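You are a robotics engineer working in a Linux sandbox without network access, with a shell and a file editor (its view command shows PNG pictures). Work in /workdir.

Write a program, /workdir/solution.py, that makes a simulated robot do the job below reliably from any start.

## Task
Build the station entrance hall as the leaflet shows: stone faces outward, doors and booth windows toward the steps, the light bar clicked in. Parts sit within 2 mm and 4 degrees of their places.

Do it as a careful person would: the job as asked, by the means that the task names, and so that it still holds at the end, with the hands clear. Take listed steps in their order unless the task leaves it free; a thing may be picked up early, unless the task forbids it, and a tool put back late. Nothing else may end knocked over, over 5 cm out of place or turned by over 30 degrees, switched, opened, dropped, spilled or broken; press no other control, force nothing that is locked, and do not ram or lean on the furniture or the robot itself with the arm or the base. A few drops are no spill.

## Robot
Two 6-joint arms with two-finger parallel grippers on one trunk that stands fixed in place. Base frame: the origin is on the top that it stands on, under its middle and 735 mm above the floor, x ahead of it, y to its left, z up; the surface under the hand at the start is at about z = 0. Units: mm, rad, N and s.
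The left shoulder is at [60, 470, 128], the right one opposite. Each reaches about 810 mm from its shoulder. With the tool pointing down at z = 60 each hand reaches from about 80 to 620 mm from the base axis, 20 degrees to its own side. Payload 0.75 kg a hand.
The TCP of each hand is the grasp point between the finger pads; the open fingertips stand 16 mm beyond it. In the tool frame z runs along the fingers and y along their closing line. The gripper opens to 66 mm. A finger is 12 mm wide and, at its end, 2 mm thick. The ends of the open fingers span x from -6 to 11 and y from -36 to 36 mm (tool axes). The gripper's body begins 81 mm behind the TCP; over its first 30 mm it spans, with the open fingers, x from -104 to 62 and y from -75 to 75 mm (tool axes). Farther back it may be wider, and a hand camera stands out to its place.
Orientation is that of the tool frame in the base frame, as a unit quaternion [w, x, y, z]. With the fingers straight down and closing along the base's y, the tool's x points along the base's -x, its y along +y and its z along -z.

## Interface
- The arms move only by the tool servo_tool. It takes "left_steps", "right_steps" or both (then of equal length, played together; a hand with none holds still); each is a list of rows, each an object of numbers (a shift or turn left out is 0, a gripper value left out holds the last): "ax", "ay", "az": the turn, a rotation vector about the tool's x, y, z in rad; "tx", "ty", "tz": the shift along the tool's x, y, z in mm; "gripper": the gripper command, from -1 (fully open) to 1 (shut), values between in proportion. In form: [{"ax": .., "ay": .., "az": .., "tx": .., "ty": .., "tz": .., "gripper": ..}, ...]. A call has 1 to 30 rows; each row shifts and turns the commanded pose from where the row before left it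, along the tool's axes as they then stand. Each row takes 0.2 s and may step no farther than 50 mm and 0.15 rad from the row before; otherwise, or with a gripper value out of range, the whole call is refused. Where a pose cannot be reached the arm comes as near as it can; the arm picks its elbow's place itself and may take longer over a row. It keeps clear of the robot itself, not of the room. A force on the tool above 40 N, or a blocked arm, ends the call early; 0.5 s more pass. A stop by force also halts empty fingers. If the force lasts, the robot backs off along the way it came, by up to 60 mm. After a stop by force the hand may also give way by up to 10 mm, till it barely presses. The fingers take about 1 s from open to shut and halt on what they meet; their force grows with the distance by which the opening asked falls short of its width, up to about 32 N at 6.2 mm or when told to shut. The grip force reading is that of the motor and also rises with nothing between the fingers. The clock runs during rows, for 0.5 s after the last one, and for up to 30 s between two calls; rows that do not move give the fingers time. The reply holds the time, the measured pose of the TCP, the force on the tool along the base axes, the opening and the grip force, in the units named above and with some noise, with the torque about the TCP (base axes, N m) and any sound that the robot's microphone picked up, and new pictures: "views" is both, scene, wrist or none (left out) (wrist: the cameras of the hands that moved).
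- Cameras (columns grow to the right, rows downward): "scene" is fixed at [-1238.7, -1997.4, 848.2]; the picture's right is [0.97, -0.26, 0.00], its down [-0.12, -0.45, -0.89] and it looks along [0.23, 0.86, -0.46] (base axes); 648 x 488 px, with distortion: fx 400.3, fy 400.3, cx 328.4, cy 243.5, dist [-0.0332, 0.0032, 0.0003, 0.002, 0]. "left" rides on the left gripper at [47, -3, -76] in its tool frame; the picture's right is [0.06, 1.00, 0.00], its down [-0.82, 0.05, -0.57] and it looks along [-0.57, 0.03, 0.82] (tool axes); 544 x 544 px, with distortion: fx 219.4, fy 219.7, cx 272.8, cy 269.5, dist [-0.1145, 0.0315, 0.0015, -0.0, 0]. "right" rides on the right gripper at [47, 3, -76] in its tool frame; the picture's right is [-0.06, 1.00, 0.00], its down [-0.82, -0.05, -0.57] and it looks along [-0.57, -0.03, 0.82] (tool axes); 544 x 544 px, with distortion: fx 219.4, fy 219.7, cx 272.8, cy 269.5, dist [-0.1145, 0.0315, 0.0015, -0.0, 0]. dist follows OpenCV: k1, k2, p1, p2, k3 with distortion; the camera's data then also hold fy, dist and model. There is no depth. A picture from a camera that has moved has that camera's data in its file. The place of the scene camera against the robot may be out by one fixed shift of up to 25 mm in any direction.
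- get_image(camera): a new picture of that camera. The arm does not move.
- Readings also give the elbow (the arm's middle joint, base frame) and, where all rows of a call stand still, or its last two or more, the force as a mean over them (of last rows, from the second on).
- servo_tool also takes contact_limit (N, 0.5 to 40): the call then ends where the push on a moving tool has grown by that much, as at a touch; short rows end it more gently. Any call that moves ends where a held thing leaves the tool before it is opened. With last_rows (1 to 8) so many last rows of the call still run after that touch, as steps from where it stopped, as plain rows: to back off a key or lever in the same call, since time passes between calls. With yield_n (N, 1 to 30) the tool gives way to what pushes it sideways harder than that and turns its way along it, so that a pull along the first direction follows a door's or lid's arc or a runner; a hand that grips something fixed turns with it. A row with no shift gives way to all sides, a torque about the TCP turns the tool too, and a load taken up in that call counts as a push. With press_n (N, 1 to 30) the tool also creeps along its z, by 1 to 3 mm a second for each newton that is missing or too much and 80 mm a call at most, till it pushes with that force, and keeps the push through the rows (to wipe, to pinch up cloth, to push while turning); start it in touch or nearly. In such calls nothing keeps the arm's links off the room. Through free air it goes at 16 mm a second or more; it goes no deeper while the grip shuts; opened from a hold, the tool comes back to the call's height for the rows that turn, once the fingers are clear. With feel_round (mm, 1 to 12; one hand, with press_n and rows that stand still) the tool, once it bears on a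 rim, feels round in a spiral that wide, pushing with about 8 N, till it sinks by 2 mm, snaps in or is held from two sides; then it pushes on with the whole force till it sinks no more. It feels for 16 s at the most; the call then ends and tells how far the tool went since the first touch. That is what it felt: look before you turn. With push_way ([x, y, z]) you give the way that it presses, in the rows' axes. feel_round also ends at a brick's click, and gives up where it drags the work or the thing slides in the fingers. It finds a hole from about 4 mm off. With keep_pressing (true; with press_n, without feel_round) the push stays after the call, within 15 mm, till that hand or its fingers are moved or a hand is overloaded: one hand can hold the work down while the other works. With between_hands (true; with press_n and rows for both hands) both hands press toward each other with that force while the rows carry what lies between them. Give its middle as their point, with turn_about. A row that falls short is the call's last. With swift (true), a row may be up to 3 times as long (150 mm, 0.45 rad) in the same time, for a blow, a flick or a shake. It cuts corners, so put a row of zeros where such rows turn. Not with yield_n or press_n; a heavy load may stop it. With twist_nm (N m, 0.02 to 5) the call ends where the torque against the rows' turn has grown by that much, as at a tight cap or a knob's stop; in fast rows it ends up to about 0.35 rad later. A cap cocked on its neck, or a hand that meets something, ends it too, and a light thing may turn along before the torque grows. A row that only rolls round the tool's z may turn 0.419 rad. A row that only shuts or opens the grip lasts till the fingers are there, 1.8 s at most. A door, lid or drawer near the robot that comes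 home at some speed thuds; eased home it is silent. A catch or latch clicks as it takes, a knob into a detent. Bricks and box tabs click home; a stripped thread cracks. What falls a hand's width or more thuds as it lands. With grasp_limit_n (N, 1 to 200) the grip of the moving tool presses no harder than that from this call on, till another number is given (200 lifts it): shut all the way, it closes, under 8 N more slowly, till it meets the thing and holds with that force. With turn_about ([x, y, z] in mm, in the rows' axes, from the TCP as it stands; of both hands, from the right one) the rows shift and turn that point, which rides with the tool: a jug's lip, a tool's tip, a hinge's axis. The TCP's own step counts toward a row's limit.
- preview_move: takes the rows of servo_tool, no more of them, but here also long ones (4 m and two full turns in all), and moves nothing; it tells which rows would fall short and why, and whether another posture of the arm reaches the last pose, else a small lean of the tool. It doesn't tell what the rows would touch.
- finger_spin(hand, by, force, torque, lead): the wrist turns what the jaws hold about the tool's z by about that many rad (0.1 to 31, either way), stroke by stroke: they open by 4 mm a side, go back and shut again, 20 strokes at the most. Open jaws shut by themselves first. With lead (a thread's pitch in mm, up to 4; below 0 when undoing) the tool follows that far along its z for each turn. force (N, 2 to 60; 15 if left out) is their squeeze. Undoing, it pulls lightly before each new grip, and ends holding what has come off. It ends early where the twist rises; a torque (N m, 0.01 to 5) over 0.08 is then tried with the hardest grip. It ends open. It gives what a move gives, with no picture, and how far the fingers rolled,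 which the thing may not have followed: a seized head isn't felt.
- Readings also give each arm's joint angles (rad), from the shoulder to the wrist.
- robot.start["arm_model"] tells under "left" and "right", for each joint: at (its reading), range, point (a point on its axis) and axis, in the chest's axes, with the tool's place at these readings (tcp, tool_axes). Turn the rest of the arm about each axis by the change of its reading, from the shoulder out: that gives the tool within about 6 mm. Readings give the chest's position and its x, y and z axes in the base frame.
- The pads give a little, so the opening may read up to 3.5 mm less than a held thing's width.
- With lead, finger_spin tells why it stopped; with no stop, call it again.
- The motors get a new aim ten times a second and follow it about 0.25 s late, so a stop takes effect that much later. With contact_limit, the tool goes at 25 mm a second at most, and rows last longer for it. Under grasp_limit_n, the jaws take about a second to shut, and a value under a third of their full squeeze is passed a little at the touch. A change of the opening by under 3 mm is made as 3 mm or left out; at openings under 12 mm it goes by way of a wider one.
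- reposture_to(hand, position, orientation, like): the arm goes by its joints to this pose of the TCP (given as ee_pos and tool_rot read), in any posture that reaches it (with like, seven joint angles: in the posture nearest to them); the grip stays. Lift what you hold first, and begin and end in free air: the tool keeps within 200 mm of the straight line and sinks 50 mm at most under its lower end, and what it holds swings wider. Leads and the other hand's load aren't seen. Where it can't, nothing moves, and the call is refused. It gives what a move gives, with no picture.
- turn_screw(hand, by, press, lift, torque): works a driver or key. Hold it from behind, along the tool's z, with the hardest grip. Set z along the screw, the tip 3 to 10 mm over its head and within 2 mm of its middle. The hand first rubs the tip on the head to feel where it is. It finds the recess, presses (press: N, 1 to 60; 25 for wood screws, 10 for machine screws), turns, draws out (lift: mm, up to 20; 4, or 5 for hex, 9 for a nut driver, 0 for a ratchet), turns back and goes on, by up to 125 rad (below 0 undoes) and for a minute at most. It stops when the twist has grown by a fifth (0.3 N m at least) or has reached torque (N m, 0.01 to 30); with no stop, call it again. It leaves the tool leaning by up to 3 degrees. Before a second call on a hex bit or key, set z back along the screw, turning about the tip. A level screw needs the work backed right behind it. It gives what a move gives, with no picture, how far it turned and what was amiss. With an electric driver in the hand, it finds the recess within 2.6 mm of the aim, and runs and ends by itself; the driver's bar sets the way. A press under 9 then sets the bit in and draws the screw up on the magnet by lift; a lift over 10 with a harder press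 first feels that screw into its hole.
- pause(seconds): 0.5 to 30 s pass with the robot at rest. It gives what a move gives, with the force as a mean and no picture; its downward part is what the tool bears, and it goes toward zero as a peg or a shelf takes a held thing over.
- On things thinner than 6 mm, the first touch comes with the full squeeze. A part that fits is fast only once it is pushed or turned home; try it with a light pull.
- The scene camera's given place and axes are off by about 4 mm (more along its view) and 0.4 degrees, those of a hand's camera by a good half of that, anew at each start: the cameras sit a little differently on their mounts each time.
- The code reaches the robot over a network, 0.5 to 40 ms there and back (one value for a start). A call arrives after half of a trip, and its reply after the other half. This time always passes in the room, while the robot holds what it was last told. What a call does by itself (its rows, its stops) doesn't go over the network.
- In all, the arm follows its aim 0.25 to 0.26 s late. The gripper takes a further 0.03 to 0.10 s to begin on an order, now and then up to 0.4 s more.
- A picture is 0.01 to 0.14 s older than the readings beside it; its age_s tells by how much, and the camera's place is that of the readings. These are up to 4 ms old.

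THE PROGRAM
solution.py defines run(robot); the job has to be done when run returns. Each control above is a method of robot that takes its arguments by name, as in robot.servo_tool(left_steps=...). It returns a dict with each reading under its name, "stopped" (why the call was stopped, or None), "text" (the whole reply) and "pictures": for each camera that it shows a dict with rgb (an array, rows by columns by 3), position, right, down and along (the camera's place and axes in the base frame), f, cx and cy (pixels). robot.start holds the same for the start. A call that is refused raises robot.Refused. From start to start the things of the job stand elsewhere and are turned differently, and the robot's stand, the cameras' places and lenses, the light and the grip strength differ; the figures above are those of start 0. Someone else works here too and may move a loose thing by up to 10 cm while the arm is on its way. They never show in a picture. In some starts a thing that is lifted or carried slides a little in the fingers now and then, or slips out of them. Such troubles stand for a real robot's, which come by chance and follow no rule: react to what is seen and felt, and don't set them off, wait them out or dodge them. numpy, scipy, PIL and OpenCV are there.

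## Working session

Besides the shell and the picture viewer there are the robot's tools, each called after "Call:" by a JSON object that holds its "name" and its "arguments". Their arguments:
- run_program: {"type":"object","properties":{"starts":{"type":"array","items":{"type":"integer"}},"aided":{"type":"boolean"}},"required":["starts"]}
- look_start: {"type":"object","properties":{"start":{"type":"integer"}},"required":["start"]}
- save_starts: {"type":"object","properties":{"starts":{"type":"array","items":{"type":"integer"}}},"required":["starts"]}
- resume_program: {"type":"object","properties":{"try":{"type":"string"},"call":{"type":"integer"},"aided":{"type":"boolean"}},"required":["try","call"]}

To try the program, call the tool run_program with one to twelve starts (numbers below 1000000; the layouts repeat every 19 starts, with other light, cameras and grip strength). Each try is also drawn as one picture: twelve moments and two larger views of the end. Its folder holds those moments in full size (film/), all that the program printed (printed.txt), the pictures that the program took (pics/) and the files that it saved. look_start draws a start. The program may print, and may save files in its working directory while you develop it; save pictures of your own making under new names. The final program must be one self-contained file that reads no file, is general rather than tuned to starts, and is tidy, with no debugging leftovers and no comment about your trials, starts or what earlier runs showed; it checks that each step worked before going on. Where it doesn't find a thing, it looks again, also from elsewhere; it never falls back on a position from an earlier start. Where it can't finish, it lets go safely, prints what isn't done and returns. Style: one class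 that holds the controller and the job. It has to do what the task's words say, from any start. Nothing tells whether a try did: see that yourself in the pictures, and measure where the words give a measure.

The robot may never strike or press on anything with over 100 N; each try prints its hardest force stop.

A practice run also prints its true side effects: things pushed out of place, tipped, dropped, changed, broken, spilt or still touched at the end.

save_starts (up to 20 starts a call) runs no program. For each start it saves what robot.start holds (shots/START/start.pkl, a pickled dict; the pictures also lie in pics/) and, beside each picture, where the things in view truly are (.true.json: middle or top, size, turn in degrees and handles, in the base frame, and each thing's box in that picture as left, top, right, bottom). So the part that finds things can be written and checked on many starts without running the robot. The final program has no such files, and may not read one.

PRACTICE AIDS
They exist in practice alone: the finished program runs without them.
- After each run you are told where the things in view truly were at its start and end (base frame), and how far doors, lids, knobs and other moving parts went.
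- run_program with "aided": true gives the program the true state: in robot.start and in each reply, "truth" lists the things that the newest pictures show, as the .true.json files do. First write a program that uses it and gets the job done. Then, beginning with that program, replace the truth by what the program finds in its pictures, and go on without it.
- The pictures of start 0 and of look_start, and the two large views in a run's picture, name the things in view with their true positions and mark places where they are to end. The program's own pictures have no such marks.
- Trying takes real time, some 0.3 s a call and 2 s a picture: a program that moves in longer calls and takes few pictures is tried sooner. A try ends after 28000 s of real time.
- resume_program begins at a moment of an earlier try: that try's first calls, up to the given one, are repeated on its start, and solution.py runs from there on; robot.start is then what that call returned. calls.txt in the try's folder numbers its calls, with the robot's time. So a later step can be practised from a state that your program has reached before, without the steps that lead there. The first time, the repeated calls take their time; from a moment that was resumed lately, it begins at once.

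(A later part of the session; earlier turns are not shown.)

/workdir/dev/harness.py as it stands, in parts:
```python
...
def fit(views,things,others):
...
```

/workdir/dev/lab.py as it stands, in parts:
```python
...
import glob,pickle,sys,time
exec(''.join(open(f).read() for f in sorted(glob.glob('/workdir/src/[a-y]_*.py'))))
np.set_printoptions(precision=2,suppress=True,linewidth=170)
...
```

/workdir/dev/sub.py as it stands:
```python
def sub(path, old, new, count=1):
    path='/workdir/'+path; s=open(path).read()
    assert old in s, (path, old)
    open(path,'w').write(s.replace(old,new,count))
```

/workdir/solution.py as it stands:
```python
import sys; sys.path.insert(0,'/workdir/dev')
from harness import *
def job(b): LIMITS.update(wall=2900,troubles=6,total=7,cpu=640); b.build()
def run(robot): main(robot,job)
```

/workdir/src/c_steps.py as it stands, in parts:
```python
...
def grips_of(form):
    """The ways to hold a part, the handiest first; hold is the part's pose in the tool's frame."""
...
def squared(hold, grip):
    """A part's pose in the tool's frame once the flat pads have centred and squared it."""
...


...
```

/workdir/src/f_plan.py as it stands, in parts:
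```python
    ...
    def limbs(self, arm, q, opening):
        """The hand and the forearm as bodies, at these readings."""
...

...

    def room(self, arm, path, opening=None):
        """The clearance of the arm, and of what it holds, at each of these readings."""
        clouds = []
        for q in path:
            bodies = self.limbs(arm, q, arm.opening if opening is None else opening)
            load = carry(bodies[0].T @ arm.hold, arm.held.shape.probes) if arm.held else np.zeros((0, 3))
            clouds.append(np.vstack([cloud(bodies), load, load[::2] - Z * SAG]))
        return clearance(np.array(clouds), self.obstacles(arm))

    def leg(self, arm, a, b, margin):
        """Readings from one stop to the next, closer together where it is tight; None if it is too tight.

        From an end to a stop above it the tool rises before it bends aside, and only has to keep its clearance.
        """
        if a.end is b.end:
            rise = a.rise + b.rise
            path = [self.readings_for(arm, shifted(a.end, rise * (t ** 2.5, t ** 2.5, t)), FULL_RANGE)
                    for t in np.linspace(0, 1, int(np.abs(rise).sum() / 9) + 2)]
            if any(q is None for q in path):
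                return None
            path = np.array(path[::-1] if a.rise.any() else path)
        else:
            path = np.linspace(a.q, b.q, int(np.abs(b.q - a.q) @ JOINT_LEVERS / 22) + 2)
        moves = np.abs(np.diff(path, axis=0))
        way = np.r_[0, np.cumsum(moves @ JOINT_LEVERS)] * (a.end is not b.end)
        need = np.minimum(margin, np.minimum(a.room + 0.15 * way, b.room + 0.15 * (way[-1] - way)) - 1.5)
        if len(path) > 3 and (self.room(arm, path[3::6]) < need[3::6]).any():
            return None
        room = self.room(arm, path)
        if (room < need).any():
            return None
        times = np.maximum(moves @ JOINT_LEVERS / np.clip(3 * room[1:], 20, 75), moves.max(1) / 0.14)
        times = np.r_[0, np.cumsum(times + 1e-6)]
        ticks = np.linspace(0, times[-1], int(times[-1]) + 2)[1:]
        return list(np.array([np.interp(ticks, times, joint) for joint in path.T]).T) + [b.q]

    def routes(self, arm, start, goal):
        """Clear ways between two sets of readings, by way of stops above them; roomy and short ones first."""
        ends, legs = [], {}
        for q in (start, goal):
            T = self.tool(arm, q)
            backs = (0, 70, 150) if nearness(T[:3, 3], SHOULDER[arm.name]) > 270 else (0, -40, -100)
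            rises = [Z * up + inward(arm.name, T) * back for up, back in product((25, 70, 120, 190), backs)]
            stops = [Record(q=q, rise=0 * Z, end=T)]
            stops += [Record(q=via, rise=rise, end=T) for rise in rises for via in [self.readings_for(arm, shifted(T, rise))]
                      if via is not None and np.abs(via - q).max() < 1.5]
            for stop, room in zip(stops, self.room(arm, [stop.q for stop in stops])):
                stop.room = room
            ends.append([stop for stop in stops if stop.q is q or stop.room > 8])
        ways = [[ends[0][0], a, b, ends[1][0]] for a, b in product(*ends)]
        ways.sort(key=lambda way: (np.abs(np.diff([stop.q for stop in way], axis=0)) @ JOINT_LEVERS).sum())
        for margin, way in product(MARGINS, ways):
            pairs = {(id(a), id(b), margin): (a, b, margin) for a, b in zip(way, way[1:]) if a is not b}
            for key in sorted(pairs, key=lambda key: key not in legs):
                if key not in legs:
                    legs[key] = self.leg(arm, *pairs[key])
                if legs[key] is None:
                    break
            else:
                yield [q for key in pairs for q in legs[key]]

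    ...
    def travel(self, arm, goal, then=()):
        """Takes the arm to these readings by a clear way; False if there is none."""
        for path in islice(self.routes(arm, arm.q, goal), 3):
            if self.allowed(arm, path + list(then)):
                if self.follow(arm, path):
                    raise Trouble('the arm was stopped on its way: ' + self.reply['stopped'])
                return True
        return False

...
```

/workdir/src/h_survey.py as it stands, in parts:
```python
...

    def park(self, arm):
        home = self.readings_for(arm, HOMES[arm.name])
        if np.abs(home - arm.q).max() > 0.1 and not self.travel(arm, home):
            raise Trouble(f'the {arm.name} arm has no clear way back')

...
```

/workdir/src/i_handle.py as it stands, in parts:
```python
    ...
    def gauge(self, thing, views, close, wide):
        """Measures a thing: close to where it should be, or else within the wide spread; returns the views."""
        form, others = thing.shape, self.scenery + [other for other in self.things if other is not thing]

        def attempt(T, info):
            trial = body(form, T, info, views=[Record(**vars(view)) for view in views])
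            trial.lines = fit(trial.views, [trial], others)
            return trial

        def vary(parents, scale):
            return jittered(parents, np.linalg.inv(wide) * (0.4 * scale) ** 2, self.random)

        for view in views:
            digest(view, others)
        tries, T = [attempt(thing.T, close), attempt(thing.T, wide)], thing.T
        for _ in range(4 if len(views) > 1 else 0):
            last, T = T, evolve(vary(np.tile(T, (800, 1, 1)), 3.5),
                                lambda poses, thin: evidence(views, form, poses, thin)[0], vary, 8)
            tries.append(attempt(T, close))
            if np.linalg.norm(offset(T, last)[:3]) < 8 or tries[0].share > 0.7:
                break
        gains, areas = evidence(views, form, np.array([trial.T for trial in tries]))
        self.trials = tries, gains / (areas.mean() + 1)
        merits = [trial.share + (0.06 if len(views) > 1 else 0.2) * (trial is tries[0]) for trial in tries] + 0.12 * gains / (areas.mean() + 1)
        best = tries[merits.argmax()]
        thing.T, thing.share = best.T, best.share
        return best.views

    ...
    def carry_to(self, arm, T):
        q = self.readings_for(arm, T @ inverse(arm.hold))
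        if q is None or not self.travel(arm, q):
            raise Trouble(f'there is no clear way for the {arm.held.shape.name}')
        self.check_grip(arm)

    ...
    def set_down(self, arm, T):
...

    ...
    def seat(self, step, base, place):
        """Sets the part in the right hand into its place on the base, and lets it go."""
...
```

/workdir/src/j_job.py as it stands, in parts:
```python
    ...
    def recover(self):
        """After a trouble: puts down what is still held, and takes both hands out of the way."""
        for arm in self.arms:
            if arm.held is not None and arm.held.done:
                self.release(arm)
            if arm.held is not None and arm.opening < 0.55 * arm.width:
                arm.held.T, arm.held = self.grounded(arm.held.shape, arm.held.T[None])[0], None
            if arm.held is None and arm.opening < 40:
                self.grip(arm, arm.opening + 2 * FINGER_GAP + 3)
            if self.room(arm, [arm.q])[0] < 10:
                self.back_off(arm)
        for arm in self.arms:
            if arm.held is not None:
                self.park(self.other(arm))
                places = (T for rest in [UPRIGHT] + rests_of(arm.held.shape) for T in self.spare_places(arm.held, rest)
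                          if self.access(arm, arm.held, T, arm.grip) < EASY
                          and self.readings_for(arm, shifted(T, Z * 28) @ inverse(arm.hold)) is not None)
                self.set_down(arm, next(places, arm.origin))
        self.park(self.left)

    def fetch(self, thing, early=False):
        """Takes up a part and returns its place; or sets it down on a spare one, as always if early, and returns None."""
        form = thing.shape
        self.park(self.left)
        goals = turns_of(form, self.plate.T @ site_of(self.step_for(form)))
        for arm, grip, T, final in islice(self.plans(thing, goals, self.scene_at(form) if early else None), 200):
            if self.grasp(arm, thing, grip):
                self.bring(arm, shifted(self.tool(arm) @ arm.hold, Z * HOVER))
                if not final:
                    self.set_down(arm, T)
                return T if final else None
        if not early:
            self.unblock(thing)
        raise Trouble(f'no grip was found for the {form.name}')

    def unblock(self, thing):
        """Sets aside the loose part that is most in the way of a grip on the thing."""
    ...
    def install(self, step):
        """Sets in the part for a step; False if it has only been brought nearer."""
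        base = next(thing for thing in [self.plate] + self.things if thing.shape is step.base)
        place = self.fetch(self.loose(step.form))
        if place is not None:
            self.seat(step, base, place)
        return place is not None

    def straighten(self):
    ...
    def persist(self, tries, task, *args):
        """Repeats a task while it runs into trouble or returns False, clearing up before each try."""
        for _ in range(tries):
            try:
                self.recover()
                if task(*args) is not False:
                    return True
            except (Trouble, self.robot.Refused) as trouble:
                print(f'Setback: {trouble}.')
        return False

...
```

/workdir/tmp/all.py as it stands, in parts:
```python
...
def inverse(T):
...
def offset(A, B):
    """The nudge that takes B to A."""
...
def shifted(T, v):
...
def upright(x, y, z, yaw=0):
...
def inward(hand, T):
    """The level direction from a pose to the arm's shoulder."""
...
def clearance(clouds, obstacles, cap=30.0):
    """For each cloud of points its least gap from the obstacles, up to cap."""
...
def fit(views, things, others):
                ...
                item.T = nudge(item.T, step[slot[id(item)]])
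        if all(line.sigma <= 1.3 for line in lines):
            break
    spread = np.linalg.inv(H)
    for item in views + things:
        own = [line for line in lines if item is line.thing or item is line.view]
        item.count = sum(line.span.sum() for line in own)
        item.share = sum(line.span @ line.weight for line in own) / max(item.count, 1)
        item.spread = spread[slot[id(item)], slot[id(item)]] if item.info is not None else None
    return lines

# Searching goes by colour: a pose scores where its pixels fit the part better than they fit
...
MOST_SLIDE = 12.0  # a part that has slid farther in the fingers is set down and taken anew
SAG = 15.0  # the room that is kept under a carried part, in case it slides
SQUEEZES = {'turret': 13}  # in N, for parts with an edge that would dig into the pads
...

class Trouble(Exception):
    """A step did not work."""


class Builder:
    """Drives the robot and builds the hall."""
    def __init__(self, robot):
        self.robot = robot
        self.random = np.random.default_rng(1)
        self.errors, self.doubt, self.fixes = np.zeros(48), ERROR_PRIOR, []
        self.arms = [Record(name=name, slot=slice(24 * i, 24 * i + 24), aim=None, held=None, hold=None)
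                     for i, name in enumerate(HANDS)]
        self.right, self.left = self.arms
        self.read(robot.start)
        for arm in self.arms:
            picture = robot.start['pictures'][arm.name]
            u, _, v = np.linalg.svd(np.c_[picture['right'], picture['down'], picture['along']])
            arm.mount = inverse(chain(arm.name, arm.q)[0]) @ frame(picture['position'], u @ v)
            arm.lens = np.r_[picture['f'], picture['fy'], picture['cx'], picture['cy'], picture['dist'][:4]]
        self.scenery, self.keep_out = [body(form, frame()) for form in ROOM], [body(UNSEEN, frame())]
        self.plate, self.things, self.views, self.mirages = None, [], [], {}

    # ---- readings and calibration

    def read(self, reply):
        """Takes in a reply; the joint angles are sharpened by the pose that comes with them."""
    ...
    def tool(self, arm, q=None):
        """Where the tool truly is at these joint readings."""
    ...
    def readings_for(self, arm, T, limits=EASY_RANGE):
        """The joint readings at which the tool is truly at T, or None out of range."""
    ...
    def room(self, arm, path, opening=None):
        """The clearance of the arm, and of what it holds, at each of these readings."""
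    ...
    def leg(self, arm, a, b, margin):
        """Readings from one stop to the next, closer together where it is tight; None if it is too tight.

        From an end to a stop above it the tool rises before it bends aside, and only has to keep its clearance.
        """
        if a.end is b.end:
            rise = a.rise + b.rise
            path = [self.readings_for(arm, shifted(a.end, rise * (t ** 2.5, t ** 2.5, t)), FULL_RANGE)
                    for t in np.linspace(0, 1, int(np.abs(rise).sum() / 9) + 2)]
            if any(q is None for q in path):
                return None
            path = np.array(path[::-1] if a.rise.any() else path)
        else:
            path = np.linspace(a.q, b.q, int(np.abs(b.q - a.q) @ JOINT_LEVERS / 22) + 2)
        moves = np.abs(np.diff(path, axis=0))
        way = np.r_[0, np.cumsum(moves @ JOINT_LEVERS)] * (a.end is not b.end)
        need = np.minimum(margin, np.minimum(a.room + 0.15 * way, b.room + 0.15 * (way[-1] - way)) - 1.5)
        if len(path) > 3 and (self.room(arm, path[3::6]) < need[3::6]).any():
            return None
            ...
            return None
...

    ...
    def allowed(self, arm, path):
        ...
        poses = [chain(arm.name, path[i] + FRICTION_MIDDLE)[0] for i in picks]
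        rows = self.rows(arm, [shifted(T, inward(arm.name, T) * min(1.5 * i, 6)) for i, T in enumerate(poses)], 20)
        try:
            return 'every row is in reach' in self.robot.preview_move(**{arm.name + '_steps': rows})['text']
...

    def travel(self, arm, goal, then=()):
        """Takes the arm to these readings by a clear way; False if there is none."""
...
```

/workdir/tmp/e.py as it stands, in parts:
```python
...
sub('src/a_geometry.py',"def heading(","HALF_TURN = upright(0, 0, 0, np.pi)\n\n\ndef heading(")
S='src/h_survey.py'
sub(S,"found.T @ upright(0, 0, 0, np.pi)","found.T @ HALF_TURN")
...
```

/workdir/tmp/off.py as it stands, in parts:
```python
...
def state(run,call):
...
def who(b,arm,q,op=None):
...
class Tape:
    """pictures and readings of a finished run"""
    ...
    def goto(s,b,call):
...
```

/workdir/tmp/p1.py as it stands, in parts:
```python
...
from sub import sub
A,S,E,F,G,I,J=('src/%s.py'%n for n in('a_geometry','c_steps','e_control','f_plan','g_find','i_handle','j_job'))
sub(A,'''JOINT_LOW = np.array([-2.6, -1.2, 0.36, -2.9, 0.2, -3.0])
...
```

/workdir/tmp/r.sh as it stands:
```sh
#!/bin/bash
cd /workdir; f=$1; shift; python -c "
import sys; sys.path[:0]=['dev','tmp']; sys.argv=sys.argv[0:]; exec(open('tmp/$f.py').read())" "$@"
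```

```bash
cd /workdir; for s in 41 20; do echo == $s; tail -32 runs/034_start$s/log.txt | cut -c1-200; done; for d in runs/034_*; do echo $d $(grep -c Setback $d/log.txt) $(grep -c "snap" $d/log.txt) $(grep END $d/log.txt); done
```

```text
== 41
#448 676s c176   refine share 0.54 n 22 [0.5 -2.5 0.3 | 0.0 0.0 0.4]
#450 677s c176   refine share 0.49 n 26 [0.3 0.4 -0.0 | 0.0 0.0 -0.1]
#452 680s c176   taken opening 10.1 [0.5 0.0 -0.3 | -0.0 0.1 0.0]
Setback: there is no clear way for the column.
#453 681s c178 set down at [ 174. -230.    0.] up [0. 0. 1.]
Setback: there is no clear way for the column.
#453 681s c180 set down at [ 174. -230.    0.] up [0. 0. 1.]
Setback: there is no clear way for the column.
#453 681s c181 set down at [ 174. -230.    0.] up [0. 0. 1.]
Setback: there is no clear way for the column.
#453 681s c182 set down at [ 174. -230.    0.] up [0. 0. 1.]
Setback: there is no clear way for the column.
#453 681s c183 set down at [ 174. -230.    0.] up [0. 0. 1.]
Setback: there is no clear way for the column.
#453 681s c184 set down at [ 174. -230.    0.] up [0. 0. 1.]
Setback: there is no clear way for the column.
#453 681s c185 set down at [ 174. -230.    0.] up [0. 0. 1.]
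Setback: there is no clear way for the column.
#453 681s c187 set down at [ 174. -230.    0.] up [0. 0. 1.]
Setback: there is no clear way for the column.
Not done: the column is not in its place.
Not done: the column is not in its place.
Not done: the column is not in its place.
Not done: the column is not in its place.
Not done: the column is not in its place.
Not done: the column is not in its place.
Not done: the ceiling frame is not in its place.
Not done: the light bar is not in its place.
Not done: the roof is not in its place.
Not done: the turret is not in its place.
Not done: the dome is not in its place.
#453 681s c187 END wall 1023 rss 370 MB
== 20
#154 275s c75 set down at [130.  12.   0.] up [0. 0. 1.]
Setback: there is no clear way for the bench.
#154 275s c76 set down at [130.  12.   0.] up [0. 0. 1.]
Setback: there is no clear way for the bench.
#154 275s c77 set down at [130.  12.   0.] up [0. 0. 1.]
Setback: there is no clear way for the bench.
#154 275s c79 set down at [130.  34.   0.] up [0. 0. 1.]
Setback: there is no clear way for the bench.
#154 275s c80 set down at [130.  34.   0.] up [0. 0. 1.]
Setback: there is no clear way for the bench.
#154 275s c82 set down at [130.  34.   0.] up [0. 0. 1.]
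Setback: there is no clear way for the bench.
#154 275s c83 set down at [130.  12.   0.] up [0. 0. 1.]
Setback: there is no clear way for the bench.
Not done: the bench is not in its place.
Not done: the booth is not in its place.
Not done: the window wall is not in its place.
Not done: the side wall is not in its place.
Not done: the side wall is not in its place.
Not done: the door wall is not in its place.
Not done: the column is not in its place.
Not done: the column is not in its place.
Not done: the column is not in its place.
Not done: the column is not in its place.
Not done: the column is not in its place.
Not done: the column is not in its place.
Not done: the ceiling frame is not in its place.
Not done: the light bar is not in its place.
Not done: the roof is not in its place.
Not done: the turret is not in its place.
Not done: the dome is not in its place.
#154 275s c84 END wall 461 rss 298 MB
runs/034_start20 9 0 #154 275s c84 END wall 461 rss 298 MB
runs/034_start23 0 1 #910 1348s c301 END wall 1812 rss 319 MB
runs/034_start24 0 1 #894 1281s c291 END wall 1714 rss 291 MB
runs/034_start26 0 1 #916 1357s c300 END wall 1800 rss 311 MB
runs/034_start30 2 1 #940 1354s c307 END wall 1861 rss 282 MB
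runs/034_start32 2 1 #978 1345s c309 END wall 1831 rss 290 MB
runs/034_start34 0 1 #915 1312s c305 END wall 1817 rss 310 MB
runs/034_start35 0 1 #912 1383s c314 END wall 1845 rss 298 MB
runs/034_start41 10 0 #453 681s c187 END wall 1023 rss 370 MB
runs/034_start56 1 1 #897 1325s c289 END wall 1751 rss 392 MB
```

```bash
cd /workdir && grep -B14 -m1 Setback runs/034_start20/log.txt | cut -c1-170 | tail -9; grep -h -B3 Setback runs/034_start{30,32,56}/log.txt | cut -c1-160; ls runs/034_start41/ck_4* runs/034_start20/ck_*; cat > tmp/t2.py <<'E'
from off import *
b=state('034_start41',453); a=b.right; print(np.degrees(a.q).round(),b.room(a,[a.q]),who(b,a,a.q))
T=b.tool(a)
for up,back in product((25,70,120,190),(0,70,150)):
    via=b.readings_for(a,shifted(T,Z*up+inward('right',T)*back))
    if via is None: print(up,back,None); continue
    s0=Record(q=a.q,rise=0*Z,end=T,room=b.room(a,[a.q])[0]); s1=Record(q=via,rise=Z*up+inward('right',T)*back,end=T,room=b.room(a,[via])[0])
    print(up,back,round(s1.room,1),[b.leg(a,s0,s1,m) is not None for m in MARGINS],who(b,a,via)[:1])
E
timeout 60 bash tmp/r.sh t2
```

```text
           at (369.7 -244.2 24.3) yaw -90.0 tilt 0.7 truth [ 370. -244.   25.] -90 0 goal [-0.4 -0.1 -0.2 | -0.1 0.7 -0.0]
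#131 227s c66 === step 1 bench
#142 251s c68 inspect bench merit 0.56 share 0.60 at (449.6 47.3 10.8) yaw -147.1 tilt 0.0 truth [451.  42.  18.] -148 0 BAD
#144 259s c70 take left bench point [0 0 8] axis [0. 1. 0.] cost 9.5 tool z [ 0.  0. -1.] x [1.   0.06 0.  ]
#148 270s c72   refine share 0.30 n 25 [-0.2 -1.0 -0.1 | 0.0 0.0 0.2]
#150 271s c72   refine share 0.41 n 43 [-0.4 1.9 0.2 | 0.0 0.0 -0.3]
#153 274s c72   taken opening 12.9 [-0.0 -0.0 -1.1 | 0.0 0.0 32.8]
#154 275s c72 set down at [130.  34.   0.] up [0. 0. 1.]
Setback: there is no clear way for the bench.
#206 301s c74   gauge n 58 *0.81/1.6(0.4) 0.81/1.6(0.4) 0.76/1.5(2.4) change [-0.0 -0.2 -0.0 | 0.2 0.2 0.1] cams 0.3/0.85 0.4/0.87 low 0.80/71/bench
           at (382.0 -200.3 34.0) yaw -89.9 tilt 0.3 truth [ 382. -200.   34.] 90 0 BAD goal [-0.0 -0.2 -0.0 | 0.2 0.2 0.1]
    front vote -6.5
Setback: the booth has not stayed in its place.
--
#256 363s c86   gauge n 67 0.42/0.3(0.5) 0.53/0.7(6.0) 0.68/1.3(9.9) *0.81/1.4(12.5) change [-9.1 1.0 6.1 | -3.4 2.7 11.4] cams 0.2/0.88 0.3/0.86 low 0.75/51/be
           at (373.6 -198.1 40.1) yaw -78.5 tilt 4.4 truth [ 374. -198.   39.] -78 0 goal [-9.1 1.0 6.1 | -3.4 2.7 11.4]
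    front vote 0.8
Setback: the booth has not stayed in its place.
--
#65 114s c52 inspect light bar merit 1.04 share 0.88 at (460.0 -221.5 13.7) yaw -69.1 tilt 0.0
#65 114s c54 take right light bar point [0 0 5] axis [0. 1. 0.] cost 0.0 tool z [ 0.  0. -1.] x [-0.31  0.95  0.  ]
#69 120s c54   refine share 0.11 n 164 [1.6 2.0 0.1 | 0.0 0.0 -0.2]
Setback: the light bar is no longer where it was.
--
#162 183s c77 take right bench point [0 0 8] axis [0. 1. 0.] cost 3.5 tool z [ 0.34 -0.03 -0.94] x [-0.67 -0.71 -0.23]
#166 196s c77   refine share 0.60 n 32 [-0.2 0.2 -0.3 | -0.1 -0.6 -0.1]
#168 198s c77   refine share 0.66 n 52 [-0.4 -0.3 -0.2 | -0.4 0.1 -0.2]
Setback: the hand does not come to rest at the bench.
--
#783 1144s c253   refine share 0.81 n 60 [-1.4 -0.5 -0.3 | 0.0 0.0 -0.0]
#785 1145s c253   refine share 0.78 n 82 [0.1 0.2 0.1 | 0.0 0.0 0.1]
#791 1152s c253   taken opening 26.0 [-0.9 0.0 -2.0 | -0.0 -0.3 0.0]
Setback: there is no clear way for the turret.
runs/034_start20/ck_109.pkl
runs/034_start20/ck_131.pkl
runs/034_start20/ck_90.pkl
runs/034_start41/ck_400.pkl
runs/034_start41/ck_429.pkl
runs/034_start41/ck_453.pkl
[ 72.  47.  33.   5.  80. 159.] [17.4] [(17.4, 4, 'COLUMN'), (24.5, 1, 'COLUMN'), (24.6, 2, 'COLUMN')]
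25 0 None
25 70 5.3 [False, False] [(5.4, 4, 'COLUMN')]
25 150 22.5 [False, False] [(22.5, 4, 'COLUMN')]
70 0 None
70 70 4.0 [False, False] [(12.8, 4, 'COLUMN')]
70 150 21.0 [False, False] [(21.0, 4, 'COLUMN')]
120 0 None
120 70 30.0 [False, False] [(30.0, 0, 'BAR')]
120 150 30.0 [False, False] [(30.0, 0, 'BAR')]
190 0 None
190 70 None
190 150 30.0 [False, False] [(30.0, 0, 'BAR')]
```

```bash
cd /workdir && python - <<'E'
import sys; sys.path.insert(0,'dev')
from sub import sub
F='src/f_plan.py'
sub(F,'''    def room(self, arm, path, opening=None):
        """The clearance of the arm, and of what it holds, at each of these readings."""''','''    def room(self, arm, path, sag=0):
        """The clearance of the arm, and of what it holds even if that slides down by sag, at these readings."""''')
sub(F,"self.limbs(arm, q, arm.opening if opening is None else opening)","self.limbs(arm, q, arm.opening)")
sub(F,"load[::2] - Z * SAG","load[::2] - Z * sag")
sub(F,"def leg(self, arm, a, b, margin):","def leg(self, arm, a, b, margin, sag):")
sub(F,"self.room(arm, path[3::6])","self.room(arm, path[3::6], sag)")
sub(F,"room = self.room(arm, path)\n","room = self.room(arm, path, sag)\n")
sub(F,"def routes(self, arm, start, goal):","def routes(self, arm, start, goal, margins, sag):")
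sub(F,"[stop.q for stop in stops]))","[stop.q for stop in stops], sag))")
sub(F,"product(MARGINS, ways)","product(margins, ways)")
sub(F,"self.leg(arm, *pairs[key])","self.leg(arm, *pairs[key], sag)")
sub(F,"        for path in islice(self.routes(arm, arm.q, goal), 3):","""        demands = [(MARGINS, SAG), ((8, 4), 0)] if arm.held else [(MARGINS, 0)]
        for path in islice((path for demand in demands for path in self.routes(arm, arm.q, goal, *demand)), 3):""")
E
cat > tmp/t2.py <<'E'
from off import *
def first(b,a,q):
    for d in [(MARGINS,SAG),((8,),0),((4,),0)]:
        t0=time.time(); p=next(b.routes(a,a.q,q,*d),None); print('  ',d,p is not None and round(b.room(a,p).min(),1),round(time.time()-t0,1))
def stops(b,a):
    T=b.tool(a); print(np.degrees(a.q).round(),who(b,a,a.q))
    for up,back in product((25,70,120,190),(0,70,150)):
        r=Z*up+inward(a.name,T)*back; via=b.readings_for(a,shifted(T,r))
        if via is not None:
            s0=Record(q=a.q,rise=0*Z,end=T,room=b.room(a,[a.q])[0]); s1=Record(q=via,rise=r,end=T,room=b.room(a,[via])[0])
            print('   ',up,back,round(s1.room,1),[b.leg(a,s0,s1,m,0) is not None for m in (8,4)],who(b,a,via)[:1])
b=state('034_start41',453); a=b.right; stops(b,a); first(b,a,b.readings_for(a,HOMES['right']))
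b=state('034_start20',131); a=b.left; t=Tape('034_start20'); t.goto(b,153)
th=[x for x in b.things if x.shape is BENCH and not x.done][0]; W=b.plate.T@inverse(upright(352,-200,21,-90*DEG))
g=min([g for g in grips_of(BENCH) if abs(g.cost-9.5)<.01],key=lambda g:np.linalg.norm(offset(W@upright(451,43,9,-148*DEG)@inverse(g.hold),b.tool(a))*[1,1,1,50,50,50]))
a.held=th; a.hold=squared(g.hold,g); t.goto(b,154); stops(b,a); first(b,a,b.readings_for(a,HOMES['left']))
E
timeout 90 bash tmp/r.sh t2; python tmp/calls.py 034_start56 791 800 turret | cut -c1-150; grep -A6 Setback runs/034_start56/log.txt | cut -c1-150
```

```text
[ 72.  47.  33.   5.  80. 159.] [(17.4, 4, 'COLUMN'), (24.5, 1, 'COLUMN'), (24.6, 2, 'COLUMN')]
    25 70 5.4 [False, False] [(5.4, 4, 'COLUMN')]
    25 150 22.5 [False, False] [(22.5, 4, 'COLUMN')]
    70 70 12.8 [False, False] [(12.8, 4, 'COLUMN')]
    70 150 21.0 [False, False] [(21.0, 4, 'COLUMN')]
    120 70 30.0 [False, False] [(30.0, 0, 'BAR')]
    120 150 30.0 [False, False] [(30.0, 0, 'BAR')]
    190 150 30.0 [False, False] [(30.0, 0, 'BAR')]
   ((18, 8), 15.0) 8.8 0.5
   ((8,), 0) 9.2 0.2
   ((4,), 0) 9.2 0.2
[-46.  57.  28.  -1. 100. 134.] [(12.7, 2, 'WINDOW_WALL'), (15.0, 1, 'WINDOW_WALL'), (23.8, 4, 'WINDOW_WALL')]
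    25 70 -5.8 [True, True] [(-5.8, 1, 'WINDOW_WALL')]
    25 150 17.2 [False, False] [(17.2, 2, 'DOOR_WALL')]
    70 70 3.9 [False, False] [(3.9, 4, 'WINDOW_WALL')]
    70 150 30.0 [False, False] [(30.0, 0, 'BAR')]
    120 70 30.0 [False, False] [(30.0, 0, 'BAR')]
    120 150 30.0 [False, False] [(30.0, 0, 'BAR')]
    190 150 30.0 [False, False] [(30.0, 0, 'BAR')]
   ((18, 8), 15.0) 15.7 0.8
   ((8,), 0) 15.7 0.2
   ((4,), 0) 15.7 0.2
791 servo right=1 grasp=13 p[458.0, -76.6, 50.7] w26.0 F[-1, 0, 0] |turret [459.0, -77.0, 33.0] y180.0 t0
792 servo right=4 p[458.7, -76.6, 92.1] w26.0 F[0, 0, -2] |turret [459.0, -76.0, 75.0] y180.0 t0
793 previ right=28 |turret [461.0, -77.0, 78.0] y180.0 t0
794 servo right=30 p[279.5, -76.1, 179.7] w26.0 F[2, 4, 2] |turret [275.0, -75.0, 162.0] y3.0 t1
795 servo right=22 p[154.2, -213.4, 67.3] w26.0 F[0, 0, 1] |turret [150.0, -211.0, 49.0] y-92.0 t1
796 get_i camer=right |turret [150.0, -211.0, 49.0] y-92.0 t1
797 servo right=4 p[152.1, -214.9, 39.7] w26.0 F[0, 2, 5] |turret [148.0, -213.0, 22.0] y-92.0 t0
798 servo right=3 p[153.3, -210.3, 39.7] w26.0 F[-3, -5, 9] |turret [149.0, -209.0, 22.0] y-92.0 t0
799 servo right=1 p[153.3, -210.4, 39.7] w26.0 F[0, 0, 0] |turret [149.0, -209.0, 22.0] y-92.0 t0
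800 servo right=1 p[153.3, -210.6, 39.7] w40.0 F[0, 0, 0] |turret [149.0, -209.0, 22.0] y-92.0 t0
Setback: there is no clear way for the turret.
#792 1153s c254 set down at [ 152. -230.    0.] up [0. 0. 1.]
#796 1168s c256   gauge n 73 *0.65/1.2(0.9) 0.54/1.2(4.6) change [0.1 -0.1 0.7 | -0.5 0.1 -0.0] cams 0.2/0.48 low 0.45/18/column
           at (149.6 -211.1 50.0) yaw -91.8 tilt 0.8 truth [ 150. -211.   49.] -92 1
#807 1183s c258 inspect turret merit 0.84 share 0.78 at (149.1 -209.0 21.9) yaw -1.7 tilt 0.0 truth [ 149. -209.   22.] -92 0
#807 1183s c259 take right turret point [ 0  0 30] axis [1. 0. 0.] cost 0.0 tool z [ 0.  0. -1.] x [0.01 1.   0.  ]
#810 1188s c259   refine share 0.78 n 51 [0.1 -0.4 -0.1 | 0.0 0.0 0.0]
```

```bash
cd /workdir && python - <<'E'
import sys; sys.path.insert(0,'dev')
from sub import sub
E,F,H,I,J=('src/%s.py'%n for n in('e_control','f_plan','h_survey','i_handle','j_job'))
sub(F,'''        From an end to a stop above it the tool rises before it bends aside, and only has to keep its clearance.
        """
        if a.end is b.end:
''','''        From an end to a stop above it the tool only has to keep its clearance, and if the arm is long enough,
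        it rises before it bends aside.
        """
        path = np.linspace(a.q, b.q, int(np.abs(b.q - a.q) @ JOINT_LEVERS / 22) + 2)
        if a.end is b.end:
''')
sub(F,"            path = [self.readings_for(arm, shifted(a.end","            bend = [self.readings_for(arm, shifted(a.end")
sub(F,'''            if any(q is None for q in path):
                return None
            path = np.array(path[::-1] if a.rise.any() else path)
        else:
            path = np.linspace(a.q, b.q, int(np.abs(b.q - a.q) @ JOINT_LEVERS / 22) + 2)
''','''            if all(q is not None for q in bend):
                path = np.array(bend[::-1] if a.rise.any() else bend)
''')
sub(F,"""        rows = self.rows(arm, [shifted(T, inward(arm.name, T) * min(1.5 * i, 6)) for i, T in enumerate(poses)], 20)
""","""        poses = [shifted(T, inward(arm.name, T) * min(1.5 * i, self.reserve)) for i, T in enumerate(poses)]
        rows = self.rows(arm, poses, 20)
""")
sub(E,"SAG = 15.0 ","RESERVE = 6.0  # a way must stay allowed if the hand comes this much nearer to its shoulder\nSAG = 15.0 ")
sub(E,"self.views, self.mirages = None, [], [], {}\n","self.views, self.mirages = None, [], [], {}\n        self.reserve = RESERVE\n")
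sub(H,'''    def park(self, arm):
        home = self.readings_for(arm, HOMES[arm.name])
        if np.abs(home - arm.q).max() > 0.1 and not self.travel(arm, home):
''','''    def go_home(self, arm):
        home = self.readings_for(arm, HOMES[arm.name])
        return np.abs(home - arm.q).max() < 0.1 or self.travel(arm, home)

    def park(self, arm):
        if not self.go_home(arm):
''')
sub(I,"if q is None or not self.travel(arm, q):\n            raise Trouble(f'there","if q is None or not (self.travel(arm, q) or self.go_home(arm) and self.travel(arm, q)):\n            raise Trouble(f'there")
sub(J,"self.set_down(arm, next(places, arm.origin))","self.set_down(arm, next(places, arm.origin) if self.go_home(arm) else arm.origin)")
sub(J,"""        if not early:
            self.unblock(thing)
""","""        if not early:
            self.reserve /= 2
            self.unblock(thing)
""")
sub(J,"""            self.seat(step, base, place)
        return""","""            self.seat(step, base, place)
        self.reserve = RESERVE
        return""")
sub(J,"except (Trouble, self.robot.Refused)","except (Trouble, ValueError, self.robot.Refused)")
E
cat > dev/build.py <<'E'
"""src/* -> solution.py"""
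import glob,re
s=''.join(open(f).read() for f in sorted(glob.glob('/workdir/src/[a-y]_*.py')))
def cut(a,b=''):
    global s
    assert s.count(a)==1,(a,s.count(a)); s=s.replace(a,b)
cut('class Trouble(Exception):\n    """A step did not work."""\n\n\n')
cut('        self.trials = tries, gains / (areas.mean() + 1)\n')
cut('trial.lines = fit(','fit(')
cut('if item.info is not None else None\n    return lines\n','if item.info is not None else None\n')
s=s.replace('Trouble','RuntimeError')
s=re.sub(r'\n+(?=    # ---- )','\n\n',s)
s=re.sub(r'(?m)^(    .*)\n+(?=# )',r'\1\n\n\n',s)
s=re.sub(r'\n{4,}','\n\n\n',s)
open('/workdir/solution.py','w').write(s)
E
python dev/build.py && wc solution.py && python -m pyflakes solution.py 2>&1 | head; awk 'length>128' solution.py | wc -l; grep -n "open(\|truth\|harness\|print(" solution.py
cat > tmp/t2.py <<'E'
from off import *
def first(b,a,q):
    for d in [(MARGINS,SAG),((8,4),0)]:
        t0=time.time(); p=next(b.routes(a,a.q,q,*d),None); print('  ',d,p is not None and round(b.room(a,p).min(),1),round(time.time()-t0,1))
b=state('034_start41',453); a=b.right; first(b,a,b.readings_for(a,shifted(b.goal,Z*27)@inverse(a.hold)))
import ast,collections
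src=open('solution.py').read(); t=ast.parse(src); words=collections.Counter(__import__('re').findall(r'\w+',src))
print('unused',[n.name for n in ast.walk(t) if isinstance(n,ast.FunctionDef) and words[n.name]<2],[x.id for n in t.body if isinstance(n,ast.Assign) for g in n.targets for x in ast.walk(g) if isinstance(x,ast.Name) and words[x.id]<2])
import builtins,symtable
ns={}; exec(compile(src,'s','exec'),ns)
def walk(st):
    for y in st.get_symbols():
        if y.is_global() and y.is_referenced() and y.get_name() not in ns and not hasattr(builtins,y.get_name()): print('undefined',y.get_name())
    for c in st.get_children(): walk(c)
walk(symtable.symtable(src,'s','exec'))
print('no method',{m for m in __import__('re').findall(r'self\.(\w+)\(',src) if not hasattr(ns['Builder'],m)})
E
timeout 60 bash tmp/r.sh t2
```

```text
 1876 12795 96460 solution.py
python3.13: No module named pyflakes
1
1860:                print(f'Setback: {trouble}.')
1869:                print('Not done: the upper storeys stand off the middle of the plate.')
1872:            print(f'Not done: the {step.form.name} is not in its place.')
   ((18, 8), 15.0) False 1.7
   ((8, 4), 0) 8.3 0.5
unused ['run', '__init__'] ['CREAM']
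undefined k
undefined s
undefined x
undefined w
undefined d
undefined y
undefined top
undefined rings
undefined z
undefined xs
undefined ys
undefined v
no method set()
```

```bash
cd /workdir && wc -l solution.py && python -m py_compile solution.py && echo ok && tail -20 solution.py
```

```text
1876 solution.py
ok
                if task(*args) is not False:
                    return True
            except (RuntimeError, ValueError, self.robot.Refused) as trouble:
                print(f'Setback: {trouble}.')
        return False

    def build(self):
        if self.persist(3, self.set_up):
            for step in STEPS * 2:
                if site_of(step)[2, 3] > 0:
                    self.persist(1, self.make_way, step.form)
            if all(self.persist(10, self.install, step) for step in STEPS) and not self.persist(4, self.straighten):
                print('Not done: the upper storeys stand off the middle of the plate.')
        self.persist(3, self.park, self.right)
        for step in self.pending():
            print(f'Not done: the {step.form.name} is not in its place.')


def run(robot):
    Builder(robot).build()
```

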